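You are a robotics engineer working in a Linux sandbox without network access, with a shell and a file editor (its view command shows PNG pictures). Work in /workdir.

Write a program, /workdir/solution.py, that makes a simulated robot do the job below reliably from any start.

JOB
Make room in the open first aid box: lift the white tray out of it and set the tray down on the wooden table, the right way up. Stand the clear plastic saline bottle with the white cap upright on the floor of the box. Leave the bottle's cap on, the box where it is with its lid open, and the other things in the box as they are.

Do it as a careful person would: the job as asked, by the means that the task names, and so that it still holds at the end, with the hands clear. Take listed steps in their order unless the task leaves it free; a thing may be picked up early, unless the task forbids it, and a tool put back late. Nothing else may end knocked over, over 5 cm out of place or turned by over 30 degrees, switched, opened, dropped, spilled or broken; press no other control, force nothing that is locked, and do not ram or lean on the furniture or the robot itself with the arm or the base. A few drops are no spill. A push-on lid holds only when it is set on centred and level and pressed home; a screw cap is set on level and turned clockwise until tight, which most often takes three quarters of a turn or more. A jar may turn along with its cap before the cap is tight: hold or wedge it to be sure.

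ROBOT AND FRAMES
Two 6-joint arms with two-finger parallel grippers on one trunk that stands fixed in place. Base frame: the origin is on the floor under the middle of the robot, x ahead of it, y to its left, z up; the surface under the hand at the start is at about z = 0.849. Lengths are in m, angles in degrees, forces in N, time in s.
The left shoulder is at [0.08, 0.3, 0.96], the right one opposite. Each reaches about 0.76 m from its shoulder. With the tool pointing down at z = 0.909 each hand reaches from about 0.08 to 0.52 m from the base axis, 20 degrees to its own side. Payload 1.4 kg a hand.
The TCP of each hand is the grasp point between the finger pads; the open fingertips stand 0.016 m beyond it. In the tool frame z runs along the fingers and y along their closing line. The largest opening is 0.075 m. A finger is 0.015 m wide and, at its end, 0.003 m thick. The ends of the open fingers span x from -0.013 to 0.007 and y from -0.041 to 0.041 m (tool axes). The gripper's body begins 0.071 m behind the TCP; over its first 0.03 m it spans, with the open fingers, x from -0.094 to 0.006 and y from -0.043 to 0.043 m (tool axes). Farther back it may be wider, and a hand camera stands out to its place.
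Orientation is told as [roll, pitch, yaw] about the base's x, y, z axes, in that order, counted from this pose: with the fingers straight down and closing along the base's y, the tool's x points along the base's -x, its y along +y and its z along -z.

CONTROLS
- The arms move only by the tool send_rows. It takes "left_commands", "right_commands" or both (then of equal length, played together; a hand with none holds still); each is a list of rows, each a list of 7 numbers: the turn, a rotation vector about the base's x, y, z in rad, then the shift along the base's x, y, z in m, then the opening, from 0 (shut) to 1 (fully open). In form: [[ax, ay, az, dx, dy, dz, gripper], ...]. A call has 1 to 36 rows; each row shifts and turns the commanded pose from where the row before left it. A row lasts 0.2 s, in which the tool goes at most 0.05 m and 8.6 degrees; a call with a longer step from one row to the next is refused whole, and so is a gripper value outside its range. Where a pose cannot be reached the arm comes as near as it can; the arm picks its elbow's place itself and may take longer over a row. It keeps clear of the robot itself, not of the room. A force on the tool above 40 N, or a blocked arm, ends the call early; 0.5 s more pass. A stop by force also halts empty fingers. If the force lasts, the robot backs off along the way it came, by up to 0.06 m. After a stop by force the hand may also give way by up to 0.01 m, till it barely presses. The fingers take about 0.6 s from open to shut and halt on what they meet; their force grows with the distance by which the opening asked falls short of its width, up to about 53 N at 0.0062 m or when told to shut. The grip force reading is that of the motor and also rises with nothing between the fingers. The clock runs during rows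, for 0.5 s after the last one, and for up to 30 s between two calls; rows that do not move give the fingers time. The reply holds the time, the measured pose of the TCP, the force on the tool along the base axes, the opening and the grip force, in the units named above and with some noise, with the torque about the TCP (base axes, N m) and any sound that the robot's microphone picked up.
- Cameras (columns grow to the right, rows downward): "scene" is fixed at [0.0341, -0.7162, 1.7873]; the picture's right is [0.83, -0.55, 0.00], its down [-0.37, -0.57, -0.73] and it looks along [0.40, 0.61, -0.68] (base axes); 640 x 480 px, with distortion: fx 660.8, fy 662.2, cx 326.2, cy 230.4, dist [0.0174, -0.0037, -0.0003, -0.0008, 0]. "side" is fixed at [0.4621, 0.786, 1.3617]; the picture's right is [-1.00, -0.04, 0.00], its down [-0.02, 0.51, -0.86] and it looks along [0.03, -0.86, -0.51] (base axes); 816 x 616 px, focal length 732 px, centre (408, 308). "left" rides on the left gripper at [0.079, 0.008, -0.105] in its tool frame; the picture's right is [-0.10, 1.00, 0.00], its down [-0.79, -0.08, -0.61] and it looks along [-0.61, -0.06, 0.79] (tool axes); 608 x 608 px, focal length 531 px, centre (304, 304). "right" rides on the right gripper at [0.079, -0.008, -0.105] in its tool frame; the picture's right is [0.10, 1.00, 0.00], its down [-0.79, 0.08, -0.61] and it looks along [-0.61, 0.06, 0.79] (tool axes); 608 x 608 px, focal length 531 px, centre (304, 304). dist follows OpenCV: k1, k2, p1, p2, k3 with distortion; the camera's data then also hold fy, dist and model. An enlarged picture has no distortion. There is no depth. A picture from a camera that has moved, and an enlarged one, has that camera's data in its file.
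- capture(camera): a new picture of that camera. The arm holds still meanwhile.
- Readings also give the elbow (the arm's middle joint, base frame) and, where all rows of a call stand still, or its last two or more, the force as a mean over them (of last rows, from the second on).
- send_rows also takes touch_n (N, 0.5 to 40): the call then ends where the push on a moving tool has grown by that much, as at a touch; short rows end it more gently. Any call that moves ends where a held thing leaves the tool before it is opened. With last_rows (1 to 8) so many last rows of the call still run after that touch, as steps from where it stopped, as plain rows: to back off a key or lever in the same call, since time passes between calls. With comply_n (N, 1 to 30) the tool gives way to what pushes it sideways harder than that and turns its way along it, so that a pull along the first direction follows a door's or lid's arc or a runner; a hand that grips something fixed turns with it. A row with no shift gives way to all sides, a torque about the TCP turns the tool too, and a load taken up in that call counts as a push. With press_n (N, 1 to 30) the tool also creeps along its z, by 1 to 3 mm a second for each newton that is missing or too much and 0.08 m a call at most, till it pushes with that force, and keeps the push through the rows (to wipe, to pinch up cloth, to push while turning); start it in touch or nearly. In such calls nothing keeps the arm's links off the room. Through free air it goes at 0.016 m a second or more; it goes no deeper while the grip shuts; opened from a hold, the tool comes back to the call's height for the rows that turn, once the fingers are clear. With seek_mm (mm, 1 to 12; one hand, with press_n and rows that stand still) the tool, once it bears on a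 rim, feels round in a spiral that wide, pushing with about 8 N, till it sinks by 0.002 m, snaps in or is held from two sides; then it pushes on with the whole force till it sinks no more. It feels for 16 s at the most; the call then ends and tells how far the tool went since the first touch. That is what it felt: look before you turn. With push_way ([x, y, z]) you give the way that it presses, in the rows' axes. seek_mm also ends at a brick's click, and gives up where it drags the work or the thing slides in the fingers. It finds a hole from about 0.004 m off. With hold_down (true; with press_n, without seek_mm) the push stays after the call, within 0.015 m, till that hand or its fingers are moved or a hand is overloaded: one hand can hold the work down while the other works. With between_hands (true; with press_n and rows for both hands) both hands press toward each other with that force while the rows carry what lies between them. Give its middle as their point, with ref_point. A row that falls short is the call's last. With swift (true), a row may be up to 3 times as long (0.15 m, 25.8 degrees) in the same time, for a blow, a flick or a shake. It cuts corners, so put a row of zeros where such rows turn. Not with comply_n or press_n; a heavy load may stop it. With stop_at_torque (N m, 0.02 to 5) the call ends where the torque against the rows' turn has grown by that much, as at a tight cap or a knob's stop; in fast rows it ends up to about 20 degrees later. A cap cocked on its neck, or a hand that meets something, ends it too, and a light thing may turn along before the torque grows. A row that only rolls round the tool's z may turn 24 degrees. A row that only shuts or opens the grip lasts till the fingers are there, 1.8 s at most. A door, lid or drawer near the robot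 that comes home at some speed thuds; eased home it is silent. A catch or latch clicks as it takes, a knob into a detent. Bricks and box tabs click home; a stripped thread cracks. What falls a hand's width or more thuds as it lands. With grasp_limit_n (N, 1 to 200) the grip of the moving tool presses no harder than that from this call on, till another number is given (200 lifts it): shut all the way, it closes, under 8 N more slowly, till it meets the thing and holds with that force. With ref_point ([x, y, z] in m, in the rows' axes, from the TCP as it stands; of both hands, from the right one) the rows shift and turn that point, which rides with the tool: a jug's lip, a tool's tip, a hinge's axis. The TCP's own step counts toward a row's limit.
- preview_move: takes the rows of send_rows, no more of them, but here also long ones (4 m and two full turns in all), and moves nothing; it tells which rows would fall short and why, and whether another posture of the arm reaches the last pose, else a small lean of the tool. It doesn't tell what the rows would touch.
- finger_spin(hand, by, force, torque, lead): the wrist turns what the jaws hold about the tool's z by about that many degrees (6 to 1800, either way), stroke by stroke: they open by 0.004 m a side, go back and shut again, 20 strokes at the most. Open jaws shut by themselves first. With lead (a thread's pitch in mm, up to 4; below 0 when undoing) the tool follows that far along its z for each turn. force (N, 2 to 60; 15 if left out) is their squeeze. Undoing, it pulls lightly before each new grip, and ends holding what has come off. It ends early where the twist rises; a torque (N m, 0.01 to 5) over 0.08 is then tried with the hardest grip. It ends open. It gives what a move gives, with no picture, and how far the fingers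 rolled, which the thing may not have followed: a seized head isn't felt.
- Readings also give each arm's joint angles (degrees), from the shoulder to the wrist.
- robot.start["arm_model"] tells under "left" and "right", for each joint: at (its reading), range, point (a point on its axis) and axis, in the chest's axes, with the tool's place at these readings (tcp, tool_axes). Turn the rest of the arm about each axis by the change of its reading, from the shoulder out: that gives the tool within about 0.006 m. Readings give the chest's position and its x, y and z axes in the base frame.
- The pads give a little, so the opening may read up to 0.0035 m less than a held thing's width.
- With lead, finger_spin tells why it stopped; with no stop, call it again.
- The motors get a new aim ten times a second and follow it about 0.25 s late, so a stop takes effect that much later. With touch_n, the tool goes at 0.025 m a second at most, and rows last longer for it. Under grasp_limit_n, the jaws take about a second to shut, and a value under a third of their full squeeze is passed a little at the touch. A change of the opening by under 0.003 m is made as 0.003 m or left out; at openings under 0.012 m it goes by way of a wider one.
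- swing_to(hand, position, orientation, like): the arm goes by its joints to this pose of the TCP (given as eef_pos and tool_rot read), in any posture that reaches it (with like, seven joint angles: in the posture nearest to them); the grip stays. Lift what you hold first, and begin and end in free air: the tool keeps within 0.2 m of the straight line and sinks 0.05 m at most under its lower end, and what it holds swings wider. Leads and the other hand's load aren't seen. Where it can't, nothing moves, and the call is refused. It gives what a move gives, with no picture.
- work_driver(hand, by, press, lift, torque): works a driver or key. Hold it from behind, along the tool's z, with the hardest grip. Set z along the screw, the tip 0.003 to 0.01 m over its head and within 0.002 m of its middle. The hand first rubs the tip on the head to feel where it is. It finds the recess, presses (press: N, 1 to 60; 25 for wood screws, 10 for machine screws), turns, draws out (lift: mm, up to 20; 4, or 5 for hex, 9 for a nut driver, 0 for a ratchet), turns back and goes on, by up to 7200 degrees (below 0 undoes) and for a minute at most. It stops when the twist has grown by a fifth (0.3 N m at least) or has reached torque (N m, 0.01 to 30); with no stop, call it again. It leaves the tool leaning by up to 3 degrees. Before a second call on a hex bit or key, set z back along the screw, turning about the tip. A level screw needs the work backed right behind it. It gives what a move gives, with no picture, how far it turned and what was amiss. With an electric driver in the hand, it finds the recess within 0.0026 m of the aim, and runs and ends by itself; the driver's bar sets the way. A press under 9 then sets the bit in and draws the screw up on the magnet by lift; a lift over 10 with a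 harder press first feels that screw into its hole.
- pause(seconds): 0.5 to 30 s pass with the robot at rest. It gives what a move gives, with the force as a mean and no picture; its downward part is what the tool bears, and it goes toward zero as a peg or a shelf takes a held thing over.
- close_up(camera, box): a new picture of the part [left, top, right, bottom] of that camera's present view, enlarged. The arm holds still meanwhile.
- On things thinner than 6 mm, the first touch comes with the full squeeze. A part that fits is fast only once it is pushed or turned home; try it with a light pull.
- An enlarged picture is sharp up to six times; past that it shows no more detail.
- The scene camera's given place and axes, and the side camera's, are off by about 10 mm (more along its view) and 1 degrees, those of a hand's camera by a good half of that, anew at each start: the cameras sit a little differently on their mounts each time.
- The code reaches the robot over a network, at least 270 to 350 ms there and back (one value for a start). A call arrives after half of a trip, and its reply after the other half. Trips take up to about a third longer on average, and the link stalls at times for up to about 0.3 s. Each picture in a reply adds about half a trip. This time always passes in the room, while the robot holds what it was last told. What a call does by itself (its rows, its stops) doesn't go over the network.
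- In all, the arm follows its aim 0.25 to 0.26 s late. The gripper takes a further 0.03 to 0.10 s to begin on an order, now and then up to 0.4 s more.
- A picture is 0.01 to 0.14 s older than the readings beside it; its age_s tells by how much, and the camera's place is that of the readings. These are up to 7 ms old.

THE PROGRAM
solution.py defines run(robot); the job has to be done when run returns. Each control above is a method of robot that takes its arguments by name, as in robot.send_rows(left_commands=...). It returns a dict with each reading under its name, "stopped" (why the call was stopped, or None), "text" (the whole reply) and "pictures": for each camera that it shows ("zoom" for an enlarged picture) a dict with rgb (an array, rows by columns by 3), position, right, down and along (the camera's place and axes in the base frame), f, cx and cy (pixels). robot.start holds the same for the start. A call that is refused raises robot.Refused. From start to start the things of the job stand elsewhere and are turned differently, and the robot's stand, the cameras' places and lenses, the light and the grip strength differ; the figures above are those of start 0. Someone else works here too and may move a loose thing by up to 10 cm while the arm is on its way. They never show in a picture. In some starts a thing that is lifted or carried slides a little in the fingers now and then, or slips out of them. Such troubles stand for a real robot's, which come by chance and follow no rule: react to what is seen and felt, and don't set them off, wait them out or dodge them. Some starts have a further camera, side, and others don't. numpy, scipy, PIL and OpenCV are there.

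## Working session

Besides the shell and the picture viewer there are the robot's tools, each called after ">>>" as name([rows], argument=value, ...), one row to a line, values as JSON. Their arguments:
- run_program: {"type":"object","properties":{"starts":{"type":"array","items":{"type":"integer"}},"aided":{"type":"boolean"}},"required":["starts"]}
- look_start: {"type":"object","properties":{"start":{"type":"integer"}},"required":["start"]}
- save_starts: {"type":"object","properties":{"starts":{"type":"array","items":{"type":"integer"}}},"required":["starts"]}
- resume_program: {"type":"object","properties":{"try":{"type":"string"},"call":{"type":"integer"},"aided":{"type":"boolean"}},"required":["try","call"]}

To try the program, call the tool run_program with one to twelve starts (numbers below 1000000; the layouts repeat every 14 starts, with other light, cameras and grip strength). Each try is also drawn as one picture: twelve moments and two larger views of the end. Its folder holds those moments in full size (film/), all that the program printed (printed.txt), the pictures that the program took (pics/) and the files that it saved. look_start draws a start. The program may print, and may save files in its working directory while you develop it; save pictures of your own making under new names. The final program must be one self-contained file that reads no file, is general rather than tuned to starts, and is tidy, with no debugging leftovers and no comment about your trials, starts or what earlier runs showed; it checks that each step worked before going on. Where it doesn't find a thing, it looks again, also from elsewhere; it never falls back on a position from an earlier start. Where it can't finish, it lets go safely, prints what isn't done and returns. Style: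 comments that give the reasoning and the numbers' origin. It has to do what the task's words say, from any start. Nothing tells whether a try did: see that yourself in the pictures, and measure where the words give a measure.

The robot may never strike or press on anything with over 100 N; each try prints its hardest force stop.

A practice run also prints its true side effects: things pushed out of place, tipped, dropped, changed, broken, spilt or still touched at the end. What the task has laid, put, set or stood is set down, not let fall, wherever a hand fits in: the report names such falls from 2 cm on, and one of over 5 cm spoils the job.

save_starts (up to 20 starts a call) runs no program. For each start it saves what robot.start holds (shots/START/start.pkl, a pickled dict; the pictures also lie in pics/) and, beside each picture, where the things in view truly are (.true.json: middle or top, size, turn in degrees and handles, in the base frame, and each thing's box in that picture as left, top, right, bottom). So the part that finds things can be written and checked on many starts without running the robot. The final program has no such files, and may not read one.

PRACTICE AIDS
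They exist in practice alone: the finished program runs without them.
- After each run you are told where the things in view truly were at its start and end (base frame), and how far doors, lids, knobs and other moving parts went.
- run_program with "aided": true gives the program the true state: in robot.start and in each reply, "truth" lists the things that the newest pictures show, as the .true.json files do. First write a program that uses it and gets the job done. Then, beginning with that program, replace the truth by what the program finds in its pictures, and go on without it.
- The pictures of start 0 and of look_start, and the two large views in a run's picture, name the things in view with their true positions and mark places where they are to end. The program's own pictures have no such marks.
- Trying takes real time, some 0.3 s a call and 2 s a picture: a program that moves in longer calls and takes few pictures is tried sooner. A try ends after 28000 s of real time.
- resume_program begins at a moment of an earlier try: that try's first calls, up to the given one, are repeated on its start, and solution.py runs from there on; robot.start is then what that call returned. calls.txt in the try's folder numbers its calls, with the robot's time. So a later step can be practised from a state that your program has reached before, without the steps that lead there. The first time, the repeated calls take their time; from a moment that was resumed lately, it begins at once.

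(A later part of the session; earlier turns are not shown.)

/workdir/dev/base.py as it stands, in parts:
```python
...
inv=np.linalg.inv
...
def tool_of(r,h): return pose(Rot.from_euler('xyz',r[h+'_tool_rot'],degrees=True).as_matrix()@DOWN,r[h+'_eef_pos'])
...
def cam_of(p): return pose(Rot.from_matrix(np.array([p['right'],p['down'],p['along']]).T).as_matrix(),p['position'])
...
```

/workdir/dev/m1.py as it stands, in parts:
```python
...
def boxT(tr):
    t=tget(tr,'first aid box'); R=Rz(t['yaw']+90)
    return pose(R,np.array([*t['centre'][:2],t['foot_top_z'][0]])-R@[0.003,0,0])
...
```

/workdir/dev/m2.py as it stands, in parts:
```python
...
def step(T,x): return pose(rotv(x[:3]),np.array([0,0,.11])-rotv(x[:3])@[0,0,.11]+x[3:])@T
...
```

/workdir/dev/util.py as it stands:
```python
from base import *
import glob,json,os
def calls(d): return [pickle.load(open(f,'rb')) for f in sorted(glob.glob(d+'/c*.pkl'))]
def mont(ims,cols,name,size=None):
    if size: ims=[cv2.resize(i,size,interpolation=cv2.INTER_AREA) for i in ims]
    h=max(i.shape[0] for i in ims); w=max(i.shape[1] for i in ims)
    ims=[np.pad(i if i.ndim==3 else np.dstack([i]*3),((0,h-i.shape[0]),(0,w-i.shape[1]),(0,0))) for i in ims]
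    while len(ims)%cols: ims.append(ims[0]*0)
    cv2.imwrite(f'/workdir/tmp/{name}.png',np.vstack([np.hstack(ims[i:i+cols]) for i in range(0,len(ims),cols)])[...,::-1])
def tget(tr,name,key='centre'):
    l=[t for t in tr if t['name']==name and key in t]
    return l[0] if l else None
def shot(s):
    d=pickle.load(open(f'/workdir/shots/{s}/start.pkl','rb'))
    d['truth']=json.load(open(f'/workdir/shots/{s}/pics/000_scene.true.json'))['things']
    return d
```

View /workdir/tmp/a.png

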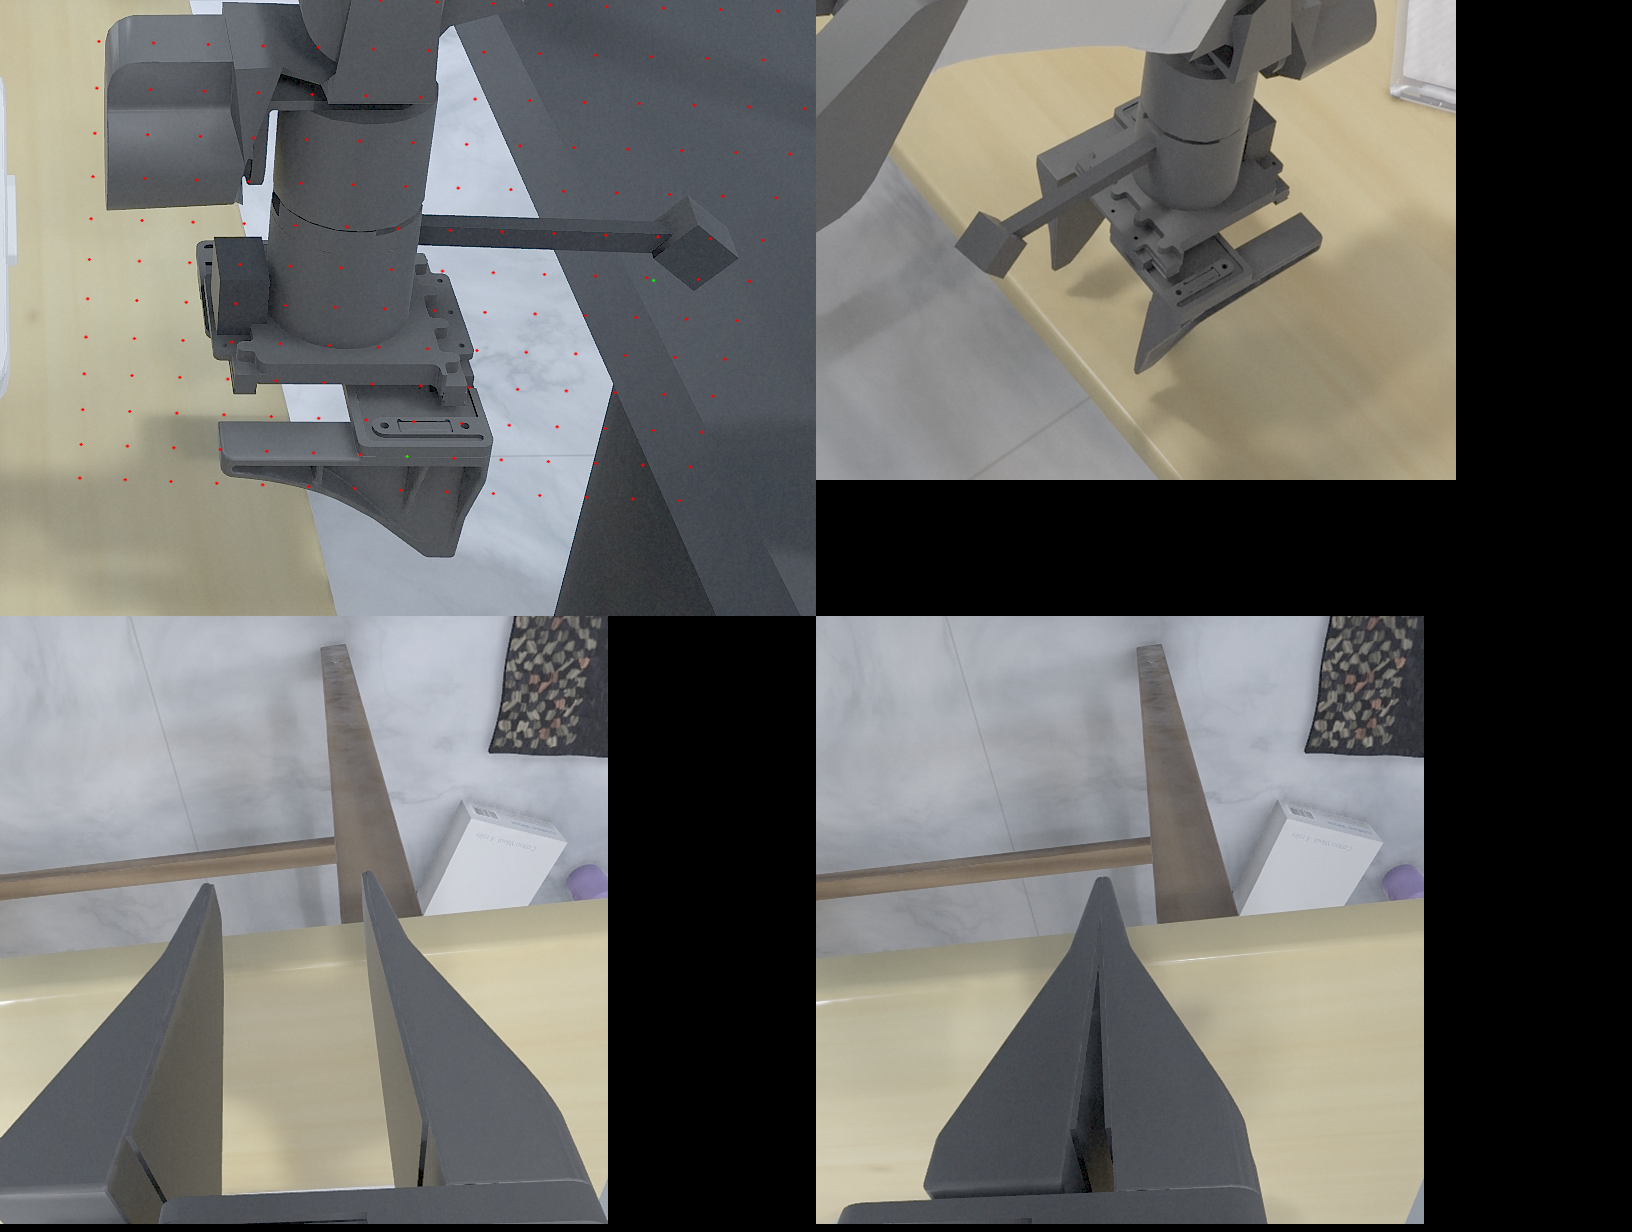

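```bash
cd /workdir/dev; mkdir -p src; cat > src/10_geometry.py <<'E'
from functools import cached_property
from itertools import product

import cv2
import numpy as np
from numpy.linalg import inv, norm
from scipy.spatial.transform import Rotation

# ----------------------------------------------------------------------------
# Poses are 4 x 4 matrices, lengths are in m, angles in degrees unless they are
# rotation vectors.
# ----------------------------------------------------------------------------

MM = 0.001
UP = np.array([0.0, 0.0, 1.0])
TOOL_DOWN = np.diag([-1.0, 1.0, -1.0])  # the tool's axes at roll = pitch = yaw = 0


def rotation(vector):
    return cv2.Rodrigues(np.asarray(vector, float))[0]


def rotation_vector(matrix):
    return Rotation.from_matrix(matrix).as_rotvec()


def turn(axis, degrees):
    return rotation(np.eye(3)["xyz".index(axis)] * np.radians(degrees))


def pose(axes=np.eye(3), at=(0, 0, 0)):
    result = np.eye(4)
    result[:3, :3], result[:3, 3] = axes, at
    return result


def carry(frame, points):
    """Points given in a frame, told in that frame's parent."""
    return np.asarray(points) @ frame[:3, :3].T + frame[:3, 3]


def shifted(frame, by):
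    return pose(frame[:3, :3], frame[:3, 3] + by)


def twist(six):
    """The pose made of a rotation vector and a shift."""
    return pose(rotation(six[:3]), six[3:])


def untwist(frame):
    return np.r_[rotation_vector(frame[:3, :3]), frame[:3, 3]]


def step_between(a, b):
    """The turn and shift from pose a to pose b in base axes, as a row takes them."""
    return np.r_[rotation_vector(b[:3, :3] @ a[:3, :3].T), b[:3, 3] - a[:3, 3]]


def stepped(frame, step):
    return pose(rotation(step[:3]) @ frame[:3, :3], frame[:3, 3] + step[3:])


def spread(degrees, metres):
    """Covariance of a twist from the standard deviations of its turn and shift."""
    return np.diag(np.r_[np.radians(degrees) * np.ones(3), metres * np.ones(3)] ** 2)


def heading(vector):
    return np.degrees(np.arctan2(vector[1], vector[0]))


def tilt_of(frame):
    return np.degrees(np.arccos(np.clip(frame[2, 2], -1, 1)))


def tool_axes(yaw, lean):
    """Fingers closing level, leaning from straight down toward the heading yaw."""
    return turn("z", yaw) @ turn("y", -lean) @ TOOL_DOWN


E
cat > src/30_picture.py <<'E'
# ----------------------------------------------------------------------------
# Pictures, and fitting a thing's edges to them.
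# ----------------------------------------------------------------------------

class Picture:
    """A picture, its lens, and the arms' readings when it was taken."""

    DIRECTIONS = 16  # edge directions told apart in the coarse search

    def __init__(self, camera, data, reading):
        self.camera, self.reading, self.rgb = camera, reading, np.asarray(data["rgb"])
        self.focal = np.array([data["f"], data.get("fy", data["f"])])
        self.centre = np.array([data["cx"], data["cy"]]) - 0.5  # pixel centres
        self.distortion = data.get("dist")
        self.size = np.array(self.rgb.shape[1::-1])
        # Logarithms make contrast independent of exposure and colour cast; the
        # offset keeps the grain of dark areas from passing for edges.
        smooth = cv2.GaussianBlur(self.rgb.astype(np.float32), (0, 0), 0.7) + 15
        red, green, blue = np.log(smooth).transpose(2, 0, 1)
        yellow = cv2.GaussianBlur((red + green) / 2 - blue, (0, 0), 0.7)
        planes = np.dstack([np.log(smooth.mean(2)), 0.7 * yellow])
        self.slopes = np.dstack([cv2.Sobel(planes, -1, 1, 0, scale=1 / 8),
                                 cv2.Sobel(planes, -1, 0, 1, scale=1 / 8)])

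    def project(self, points):
        """Pixels of points given in the camera's frame."""
        depth = np.maximum(points[..., 2], 0.005)
        x, y = points[..., 0] / depth, points[..., 1] / depth
        if self.distortion is not None:
            k1, k2, p1, p2, k3 = self.distortion
            r2 = np.minimum(x * x + y * y, 1.0)  # the polynomial holds in view only
            radial = 1 + r2 * (k1 + r2 * (k2 + r2 * k3)) + 2 * (p1 * y + p2 * x)
            x, y = x * radial + p2 * r2, y * radial + p1 * r2
        return np.stack([x, y], -1) * self.focal + self.centre

    def contains(self, pixels):
        return np.all((pixels > 2) & (pixels < self.size - 3), axis=-1)

    def outline(self, frame, edges):
        """Pixels of edge points, and the normals that point to their left."""
        pixels = self.project(carry(frame, edges[:, :3]))
        along = self.project(carry(frame, edges[:, :3] + 1e-4 * edges[:, 3:6])) - pixels
        along /= norm(along, axis=1, keepdims=True) + 1e-12
        return pixels, along[:, ::-1] * [1, -1]

    @staticmethod
    def edge_strength(slopes, nx, ny, signed):
        """0 to 1: how clearly the slopes show an edge with this normal."""
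        across = slopes[..., :2] * nx + slopes[..., 2:] * ny
        along = slopes[..., :2] * ny - slopes[..., 2:] * nx
        # Slope along the edge counts against it, which silences grain and clutter.
        brighter = across[..., 0] - 1.5 * np.abs(along[..., 0])
        different = (np.hypot(across[..., 0], across[..., 1])
                     - 1.5 * np.hypot(along[..., 0], along[..., 1]))
        slope = np.maximum(np.where(signed, brighter, different), 0)
        return slope / (slope + 0.03)  # white on white has about 3 % a pixel

    def profiles(self, pixels, normals, edges, offsets):
        """Edge strength at the offsets along each point's normal."""
        places = pixels[:, None] + offsets[:, None] * normals[:, None]
        slopes = cv2.remap(self.slopes, places.astype(np.float32), None, cv2.INTER_LINEAR)
        return self.edge_strength(slopes, normals[:, None, :1], normals[:, None, 1:],
                                  edges[:, 6:] > 0)

    @cached_property
    def coarse_maps(self):
        """Edge strength by kind and direction, widened to forgive about 3 pixels."""
        maps = np.zeros((2, self.DIRECTIONS, *self.rgb.shape[:2]), np.uint8)
        for signed, k in product((0, 1), range(self.DIRECTIONS)):
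            angle = 2 * np.pi * k / self.DIRECTIONS
            strength = self.edge_strength(self.slopes, float(np.cos(angle)),
                                          float(np.sin(angle)), signed)
            wide = cv2.dilate(cv2.GaussianBlur(strength, (0, 0), 1), np.ones((5, 5)))
            maps[signed, k, 1:-1, 1:-1] = 255 * cv2.GaussianBlur(wide, (0, 0), 2)[1:-1, 1:-1]
        return maps

    def coarse_scores(self, frame, edges, moves):
        """Rough match of the edges at a pose, for each set of small point shifts."""
        normals = self.outline(frame, edges)[1]
        direction = np.rint(heading(normals.T) * self.DIRECTIONS / 360).astype(int)
        pixels = self.project(carry(frame, edges[:, :3]) + moves)
        pixels = np.clip(np.rint(pixels), 0, self.size - 1).astype(int)
        return self.coarse_maps[edges[:, 6].astype(int), direction,
                                pixels[..., 1], pixels[..., 0]].mean(1) / 255

    def pull(self, frame, edges, reach):
        """Normal equations of the twist that draws the edges onto those within reach."""
        pixels, normals = self.outline(frame, edges)
        offsets = np.linspace(-1, 1, 8 * int(reach) + 9) * (2.5 * reach + 1.5)
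        weights = (self.profiles(pixels, normals, edges, offsets) ** 2
                   * np.exp(-0.5 * (offsets / reach) ** 2))
        total = weights.sum(1)
        wanted = weights @ offsets / (total + 1e-9)
        slide = np.stack([((self.project(carry(frame @ twist(d), edges[:, :3])) - pixels)
                           * normals).sum(1) for d in np.eye(6) * 1e-5]) / 1e-5
        # Neighbouring points err together, so each counts as good to 2 pixels only.
        weighted = slide * total / (total + 0.3) / 2.0 ** 2
        return weighted @ slide.T, weighted @ wanted

    def matches(self, frame, edges):
        """For each edge point, 0 to 1: how well the picture bears it out."""
        pixels, normals = self.outline(frame, edges)
        return self.profiles(pixels, normals, edges, np.array([-0.8, 0, 0.8])).max(1)

    def colours(self, points):
        """Mean colour round each point of the camera's frame."""
        pixels = np.clip(np.rint(self.project(points)), 0, self.size - 1).astype(int)
        smooth = cv2.GaussianBlur(self.rgb.astype(np.float32), (0, 0), 1.2)
        return smooth[pixels[:, 1], pixels[:, 0]] + 1


E
cat > bundle.py <<'E'
import pickle,glob
exec(open('/workdir/dev/src/10_geometry.py').read()); exec(open('/workdir/dev/src/30_picture.py').read())
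from util import calls,mont,tget,shot,tool_of,cam_of
def show(pic,T,E,k=1,gamma=.7,im=None,col=(255,0,0)):
    if im is None: im=cv2.resize((255*(pic.rgb/255.)**gamma).astype(np.uint8),None,fx=k,fy=k,interpolation=cv2.INTER_CUBIC)
    for u in pic.project(carry(T,E[:,:3])):
        if np.abs(u).max()<3000: cv2.circle(im,tuple(int(x) for x in np.round(((u+.5)*k-.5)*16)),14,col,-1,cv2.LINE_AA,4)
    return im
def bundle(groups,shape,par,keys,reaches,damp=1e6):
    """groups: dict(T,T0,Sinv,obs=[(pic,extra)]); shape(par,eye,extra)->edges,mask"""
    for reach in reaches:
        H=np.eye(len(keys))*damp; b=np.zeros(len(keys)); st=[]
        for g in groups:
            T=g['T']; A=g['Sinv'].copy(); gg=-g['Sinv']@untwist(inv(g.get('T0',T))@T); X=np.zeros((6,len(keys)))
            for pic,ex in g['obs']:
                eye=inv(T)[:3,3]; E,m=shape(par,eye,ex); m=m&pic.contains(pic.project(carry(T,E[:,:3]))); E=E[m]
                u,n=pic.outline(T,E); s=np.linspace(-1,1,8*int(reach)+9)*(2.5*reach+1.5)
                w=pic.profiles(u,n,E,s)**2*np.exp(-.5*(s/reach)**2); W=w.sum(1); e=w@s/(W+1e-9); W=W/(W+.3)/4
                J=np.stack([((pic.project(carry(T@twist(d),E[:,:3]))-u)*n).sum(1) for d in np.eye(6)*1e-5],1)/1e-5
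                K=np.stack([((pic.project(carry(T,shape({**par,k:par[k]+1e-5},eye,ex)[0][m,:3]))-u)*n).sum(1) for k in keys],1)/1e-5 if keys else np.zeros((len(u),0))
                A+=(J.T*W)@J; gg+=(J.T*W)@e; X+=(J.T*W)@K; H+=(K.T*W)@K; b+=(K.T*W)@e
            A=inv(A); H-=X.T@A@X; b-=X.T@A@gg; st.append((A,X,gg))
        d=np.linalg.solve(H,b) if keys else np.zeros(0)
        for k,x in zip(keys,d): par[k]+=x
        for g,(A,X,gg) in zip(groups,st): g['T']=g['T']@twist(A@(gg-X@d))
E
cat > fing.py <<'E'
from bundle import *
pts=dict(D=(16,26,-50),C=(15,25,-37),B=(7.5,7,-3),A=(4.5,2.5,16),T=(4.5,0,16),E=(-5,0,16),F=(-30,1,-10),G=(-80,4,-36))
par={k+a:v/1000 for k,p in pts.items() for a,v in zip('xyz',p)}
N=dict(DC=6,CB=24,BA=12,AT=2,TE=6,EF=14,FG=14)
def shape(p,eye,gap):
    out=[];m=[]
    for s in (1,-1):
        for (a,b),n in N.items():
            P,Q=[np.array([p[k+'x'],s*(p[k+'y']+gap/2),p[k+'z']]) for k in (a,b)]
            t=(np.arange(n)[:,None]+.5)/n; d=(Q-P)/norm(Q-P)*-s
            out.append(np.c_[P+(Q-P)*t,np.tile(d,(n,1)),np.ones(n)]); m+=[a not in 'TEF' or gap>.03]*n
    return np.vstack(out),np.array(m)
G=[]
for s in range(34):
    d=shot(s)
    for h in ('left','right'):
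        T0=inv(cam_of(d['pictures'][h]))@tool_of(d,h)
        g=dict(T=T0,T0=T0,Sinv=inv(spread(.5,.004)),obs=[(Picture(h,d['pictures'][h],d),.075)],n=(s,h))
        if s in (0,5):
            for n,k,r in calls(f'../runs/003_start{s}'):
                if n=='send_rows': gap=r[h+'_finger_gap']
                if n=='capture' and k['camera']==h: g['obs']+=[(Picture(h,r['pictures'][h],d),gap)]*3
        G.append(g)
bundle(G,shape,par,[],[15,15,10,10,6,6])
keys=[k for k in par if k not in('Ty','Ey')]
bundle(G,shape,par,keys,[10,10,8,8,6,6,4,4,4,3,3,3,2,2,2,2,1.5,1.5,1.5,1,1,1],damp=2e7)
print({k:tuple(float(round(par[k+a]*1e3,1)) for a in 'xyz') for k in pts})
X=np.array([untwist(g['T0']@inv(g['T'])) for g in G])*[57.3,57.3,57.3,1e3,1e3,1e3]
print(X.mean(0),X.std(0),X[10:12],np.abs(X).max(0))
print(np.round([g['obs'][0][0].matches(g['T'],(E:=shape(par,0,.075)[0])[g['obs'][0][0].contains(g['obs'][0][0].project(carry(g['T'],E[:,:3])))]).mean() for g in G],2))
mont([show(G[i]['obs'][j][0],G[i]['T'],shape(par,0,G[i]['obs'][j][1])[0]) for i,j in ((0,7),(11,13),(7,0))],3,'a')
E
time python3 fing.py
```

```text
{'D': (10.0, 22.5, -52.3), 'C': (7.4, 21.5, -44.5), 'B': (7.0, 7.0, -9.2), 'A': (6.9, 2.1, 18.4), 'T': (5.3, 0.0, 19.2), 'E': (-6.9, 0.0, 18.6), 'F': (-32.4, 0.5, -14.1), 'G': (-73.1, 5.5, -46.7)}
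[ 0.0177  0.0034  0.0019 -0.1728 -2.9254  2.094 ] [0.2403 0.178  0.3133 3.1081 3.1393 7.1176] [[ 0.6084  0.2935 -0.8105 -2.8231 -2.486  11.2092]
 [-0.0897  0.2778  0.2183 -0.6732 -4.4632 11.6748]] [ 0.8857  0.4944  0.8105  6.8904  9.7451 16.7666]
[0.89 0.86 0.84 0.8  0.82 0.84 0.88 0.88 0.84 0.89 0.88 0.88 0.87 0.22 0.88 0.86 0.87 0.85 0.81 0.88 0.86 0.88 0.91 0.86 0.83 0.85 0.84 0.84 0.89 0.87 0.84 0.83 0.83
 0.87 0.86 0.87 0.82 0.84 0.35 0.85 0.87 0.83 0.86 0.87 0.62 0.88 0.83 0.9  0.82 0.84 0.82 0.88 0.88 0.82 0.88 0.85 0.88 0.85 0.87 0.87 0.8  0.82 0.84 0.87 0.84 0.85
 0.88 0.82]
real	0m29.456s
user	0m27.825s
sys	0m1.173s
```

View /workdir/tmp/a.png

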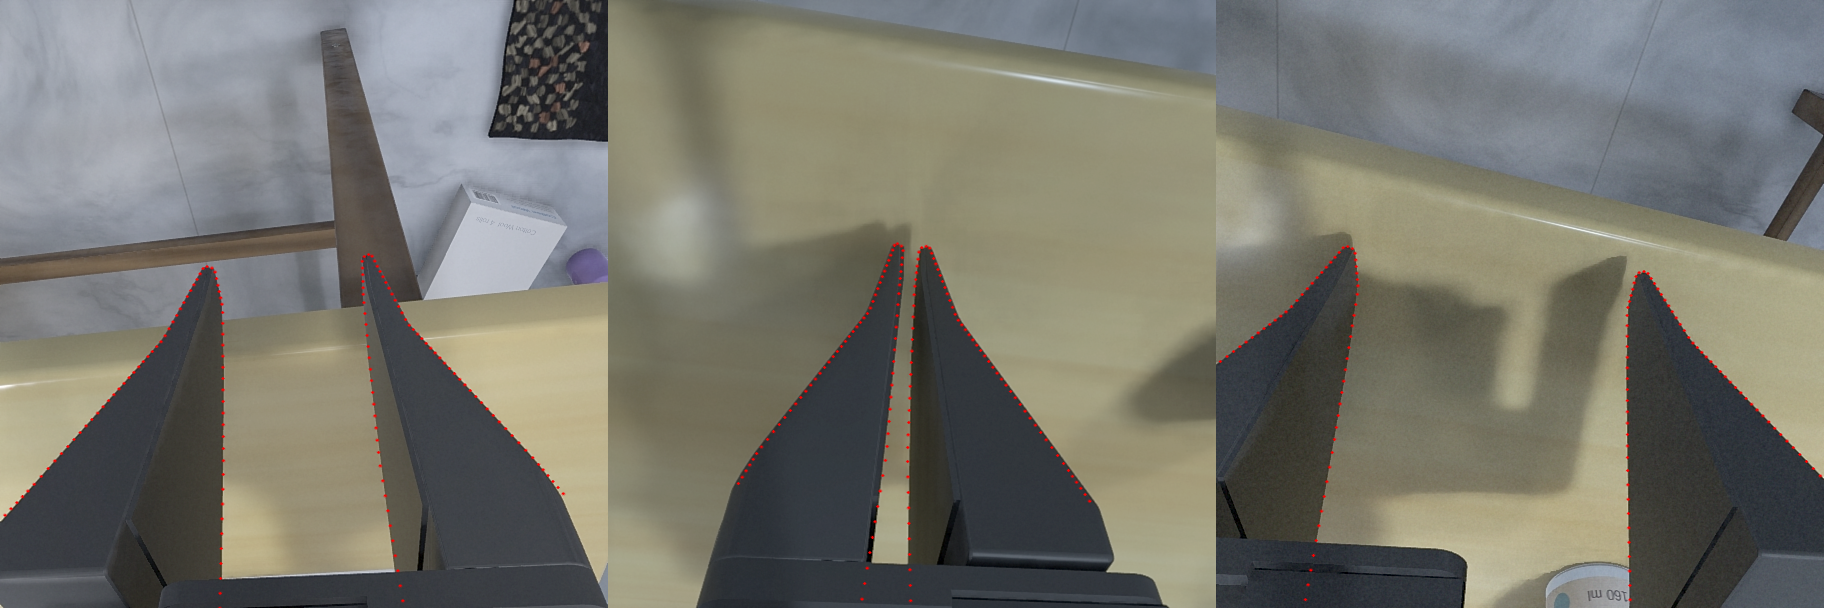

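```bash
cd /workdir/dev; cat > bot.py <<'E'
from bundle import *
from m1 import boxT
Z=np.array([4,30,55,70,82,92,102,110,117,122])/1e3
par={f'r{i}':r/1e3 for i,r in enumerate([24.5,24.5,24.5,24.3,24,23,21,18.5,16,13.5])}
par.update(cr=.014,ctr=.0135,ctz=.141,cbz=.1245,lz=.055,bz=.002,br=.024)
def circ(r,z,n,k):
    a=(np.arange(n)+.5)/n*2*np.pi; return np.c_[r*np.cos(a),r*np.sin(a),a*0+z,-np.sin(a),np.cos(a),a*0,a*0+k]
def shape(p,eye,ex):
    R=np.array([p[f'r{i}'] for i in range(len(Z))]); z=np.r_[np.arange(.006,.122,.002),np.arange(.126,.14,.002)]
    r=np.where(z<.123,np.interp(z,Z,R),p['cr']); s=np.where(z<.123,(np.interp(z+5e-4,Z,R)-np.interp(z-5e-4,Z,R))/1e-3,0)
    c=(r+s*(eye[2]-z))/np.hypot(*eye[:2]); out=[];m=[]
    for sg in (1,-1):
        a=np.arctan2(eye[1],eye[0])+sg*np.arccos(np.clip(c,-1,1))
        out.append(np.c_[r*np.cos(a),r*np.sin(a),z,s*np.cos(a),s*np.sin(a),z*0+1,z*0]); m.append(np.abs(c)<.95)
    E=circ(p['ctr'],p['ctz'],30,0); out.append(E); m.append(E[:,0]<1)
    for rr,zz in ((p['cr'],p['cbz']),(.0245,p['lz']),(p['br'],p['bz'])):
        E=circ(rr,zz,40,0); out.append(E); m.append(((eye-E[:,:3])[:,:2]*E[:,:2]).sum(1)>0)
    return np.vstack(out),np.concatenate(m)
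F,_=pickle.load(open('fit5c.pkl','rb')); C=calls('../runs/002_start5'); B=boxT(C[0][2]['truth'])@pose(at=[0,0,.001])
Tb=pose(at=[.424,-.17,.853]); G=[]
zs=[r['pictures']['zoom'] for n,k,r in C if n=='close_up']
for p,T in [(zs[1],F[0][1]),(zs[3],F[1][1])]+[(F[i][0],F[i][1]) for i in (3,6,15)]:
    T0=inv(B@T)@Tb; G.append(dict(T=T0,T0=T0,Sinv=inv(spread(.15,np.array([.002,.002,.001]))),obs=[(Picture('x',p,None),0)]))
bundle(G,shape,par,[],[15,15,10,10,6,6])
bundle(G,shape,par,[k for k in par if k not in('ctz',)],[6,6,4,4,4,3,3,3,2,2,2,2,1.5,1.5,1.5,1,1,1,1,1,1],damp=2e6)
print({k:float(round(v*1e3,1)) for k,v in par.items()})
for g in G: print(untwist(inv(g['T0'])@g['T'])*[57,57,57,1e3,1e3,1e3])
mont([show(g['obs'][0][0],g['T'],(e:=shape(par,inv(g['T'])[:3,3],0))[0][e[1]]) for g in (G[0],G[1],G[3])],3,'a')
E
time python3 bot.py
```

```text
{'r0': 24.2, 'r1': 24.2, 'r2': 24.4, 'r3': 23.9, 'r4': 23.2, 'r5': 21.5, 'r6': 19.9, 'r7': 16.1, 'r8': 13.1, 'r9': 13.3, 'cr': 14.4, 'ctr': 14.1, 'ctz': 141.0, 'cbz': 124.6, 'lz': 58.4, 'bz': 2.9, 'br': 24.0}
[-0.105   0.0557 -0.      1.2026  0.1667  0.0046]
[ 0.0288  0.0292  0.      0.5782 -0.6885 -0.7449]
[-0.0114  0.0216  0.      0.6897  0.2271 -0.0022]
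[ 0.0081 -0.0005 -0.      0.5385  0.7635  0.0298]
[-0.0143 -0.0093 -0.      0.058  -0.1756  0.3107]
real	0m1.082s
user	0m1.170s
sys	0m0.091s
```

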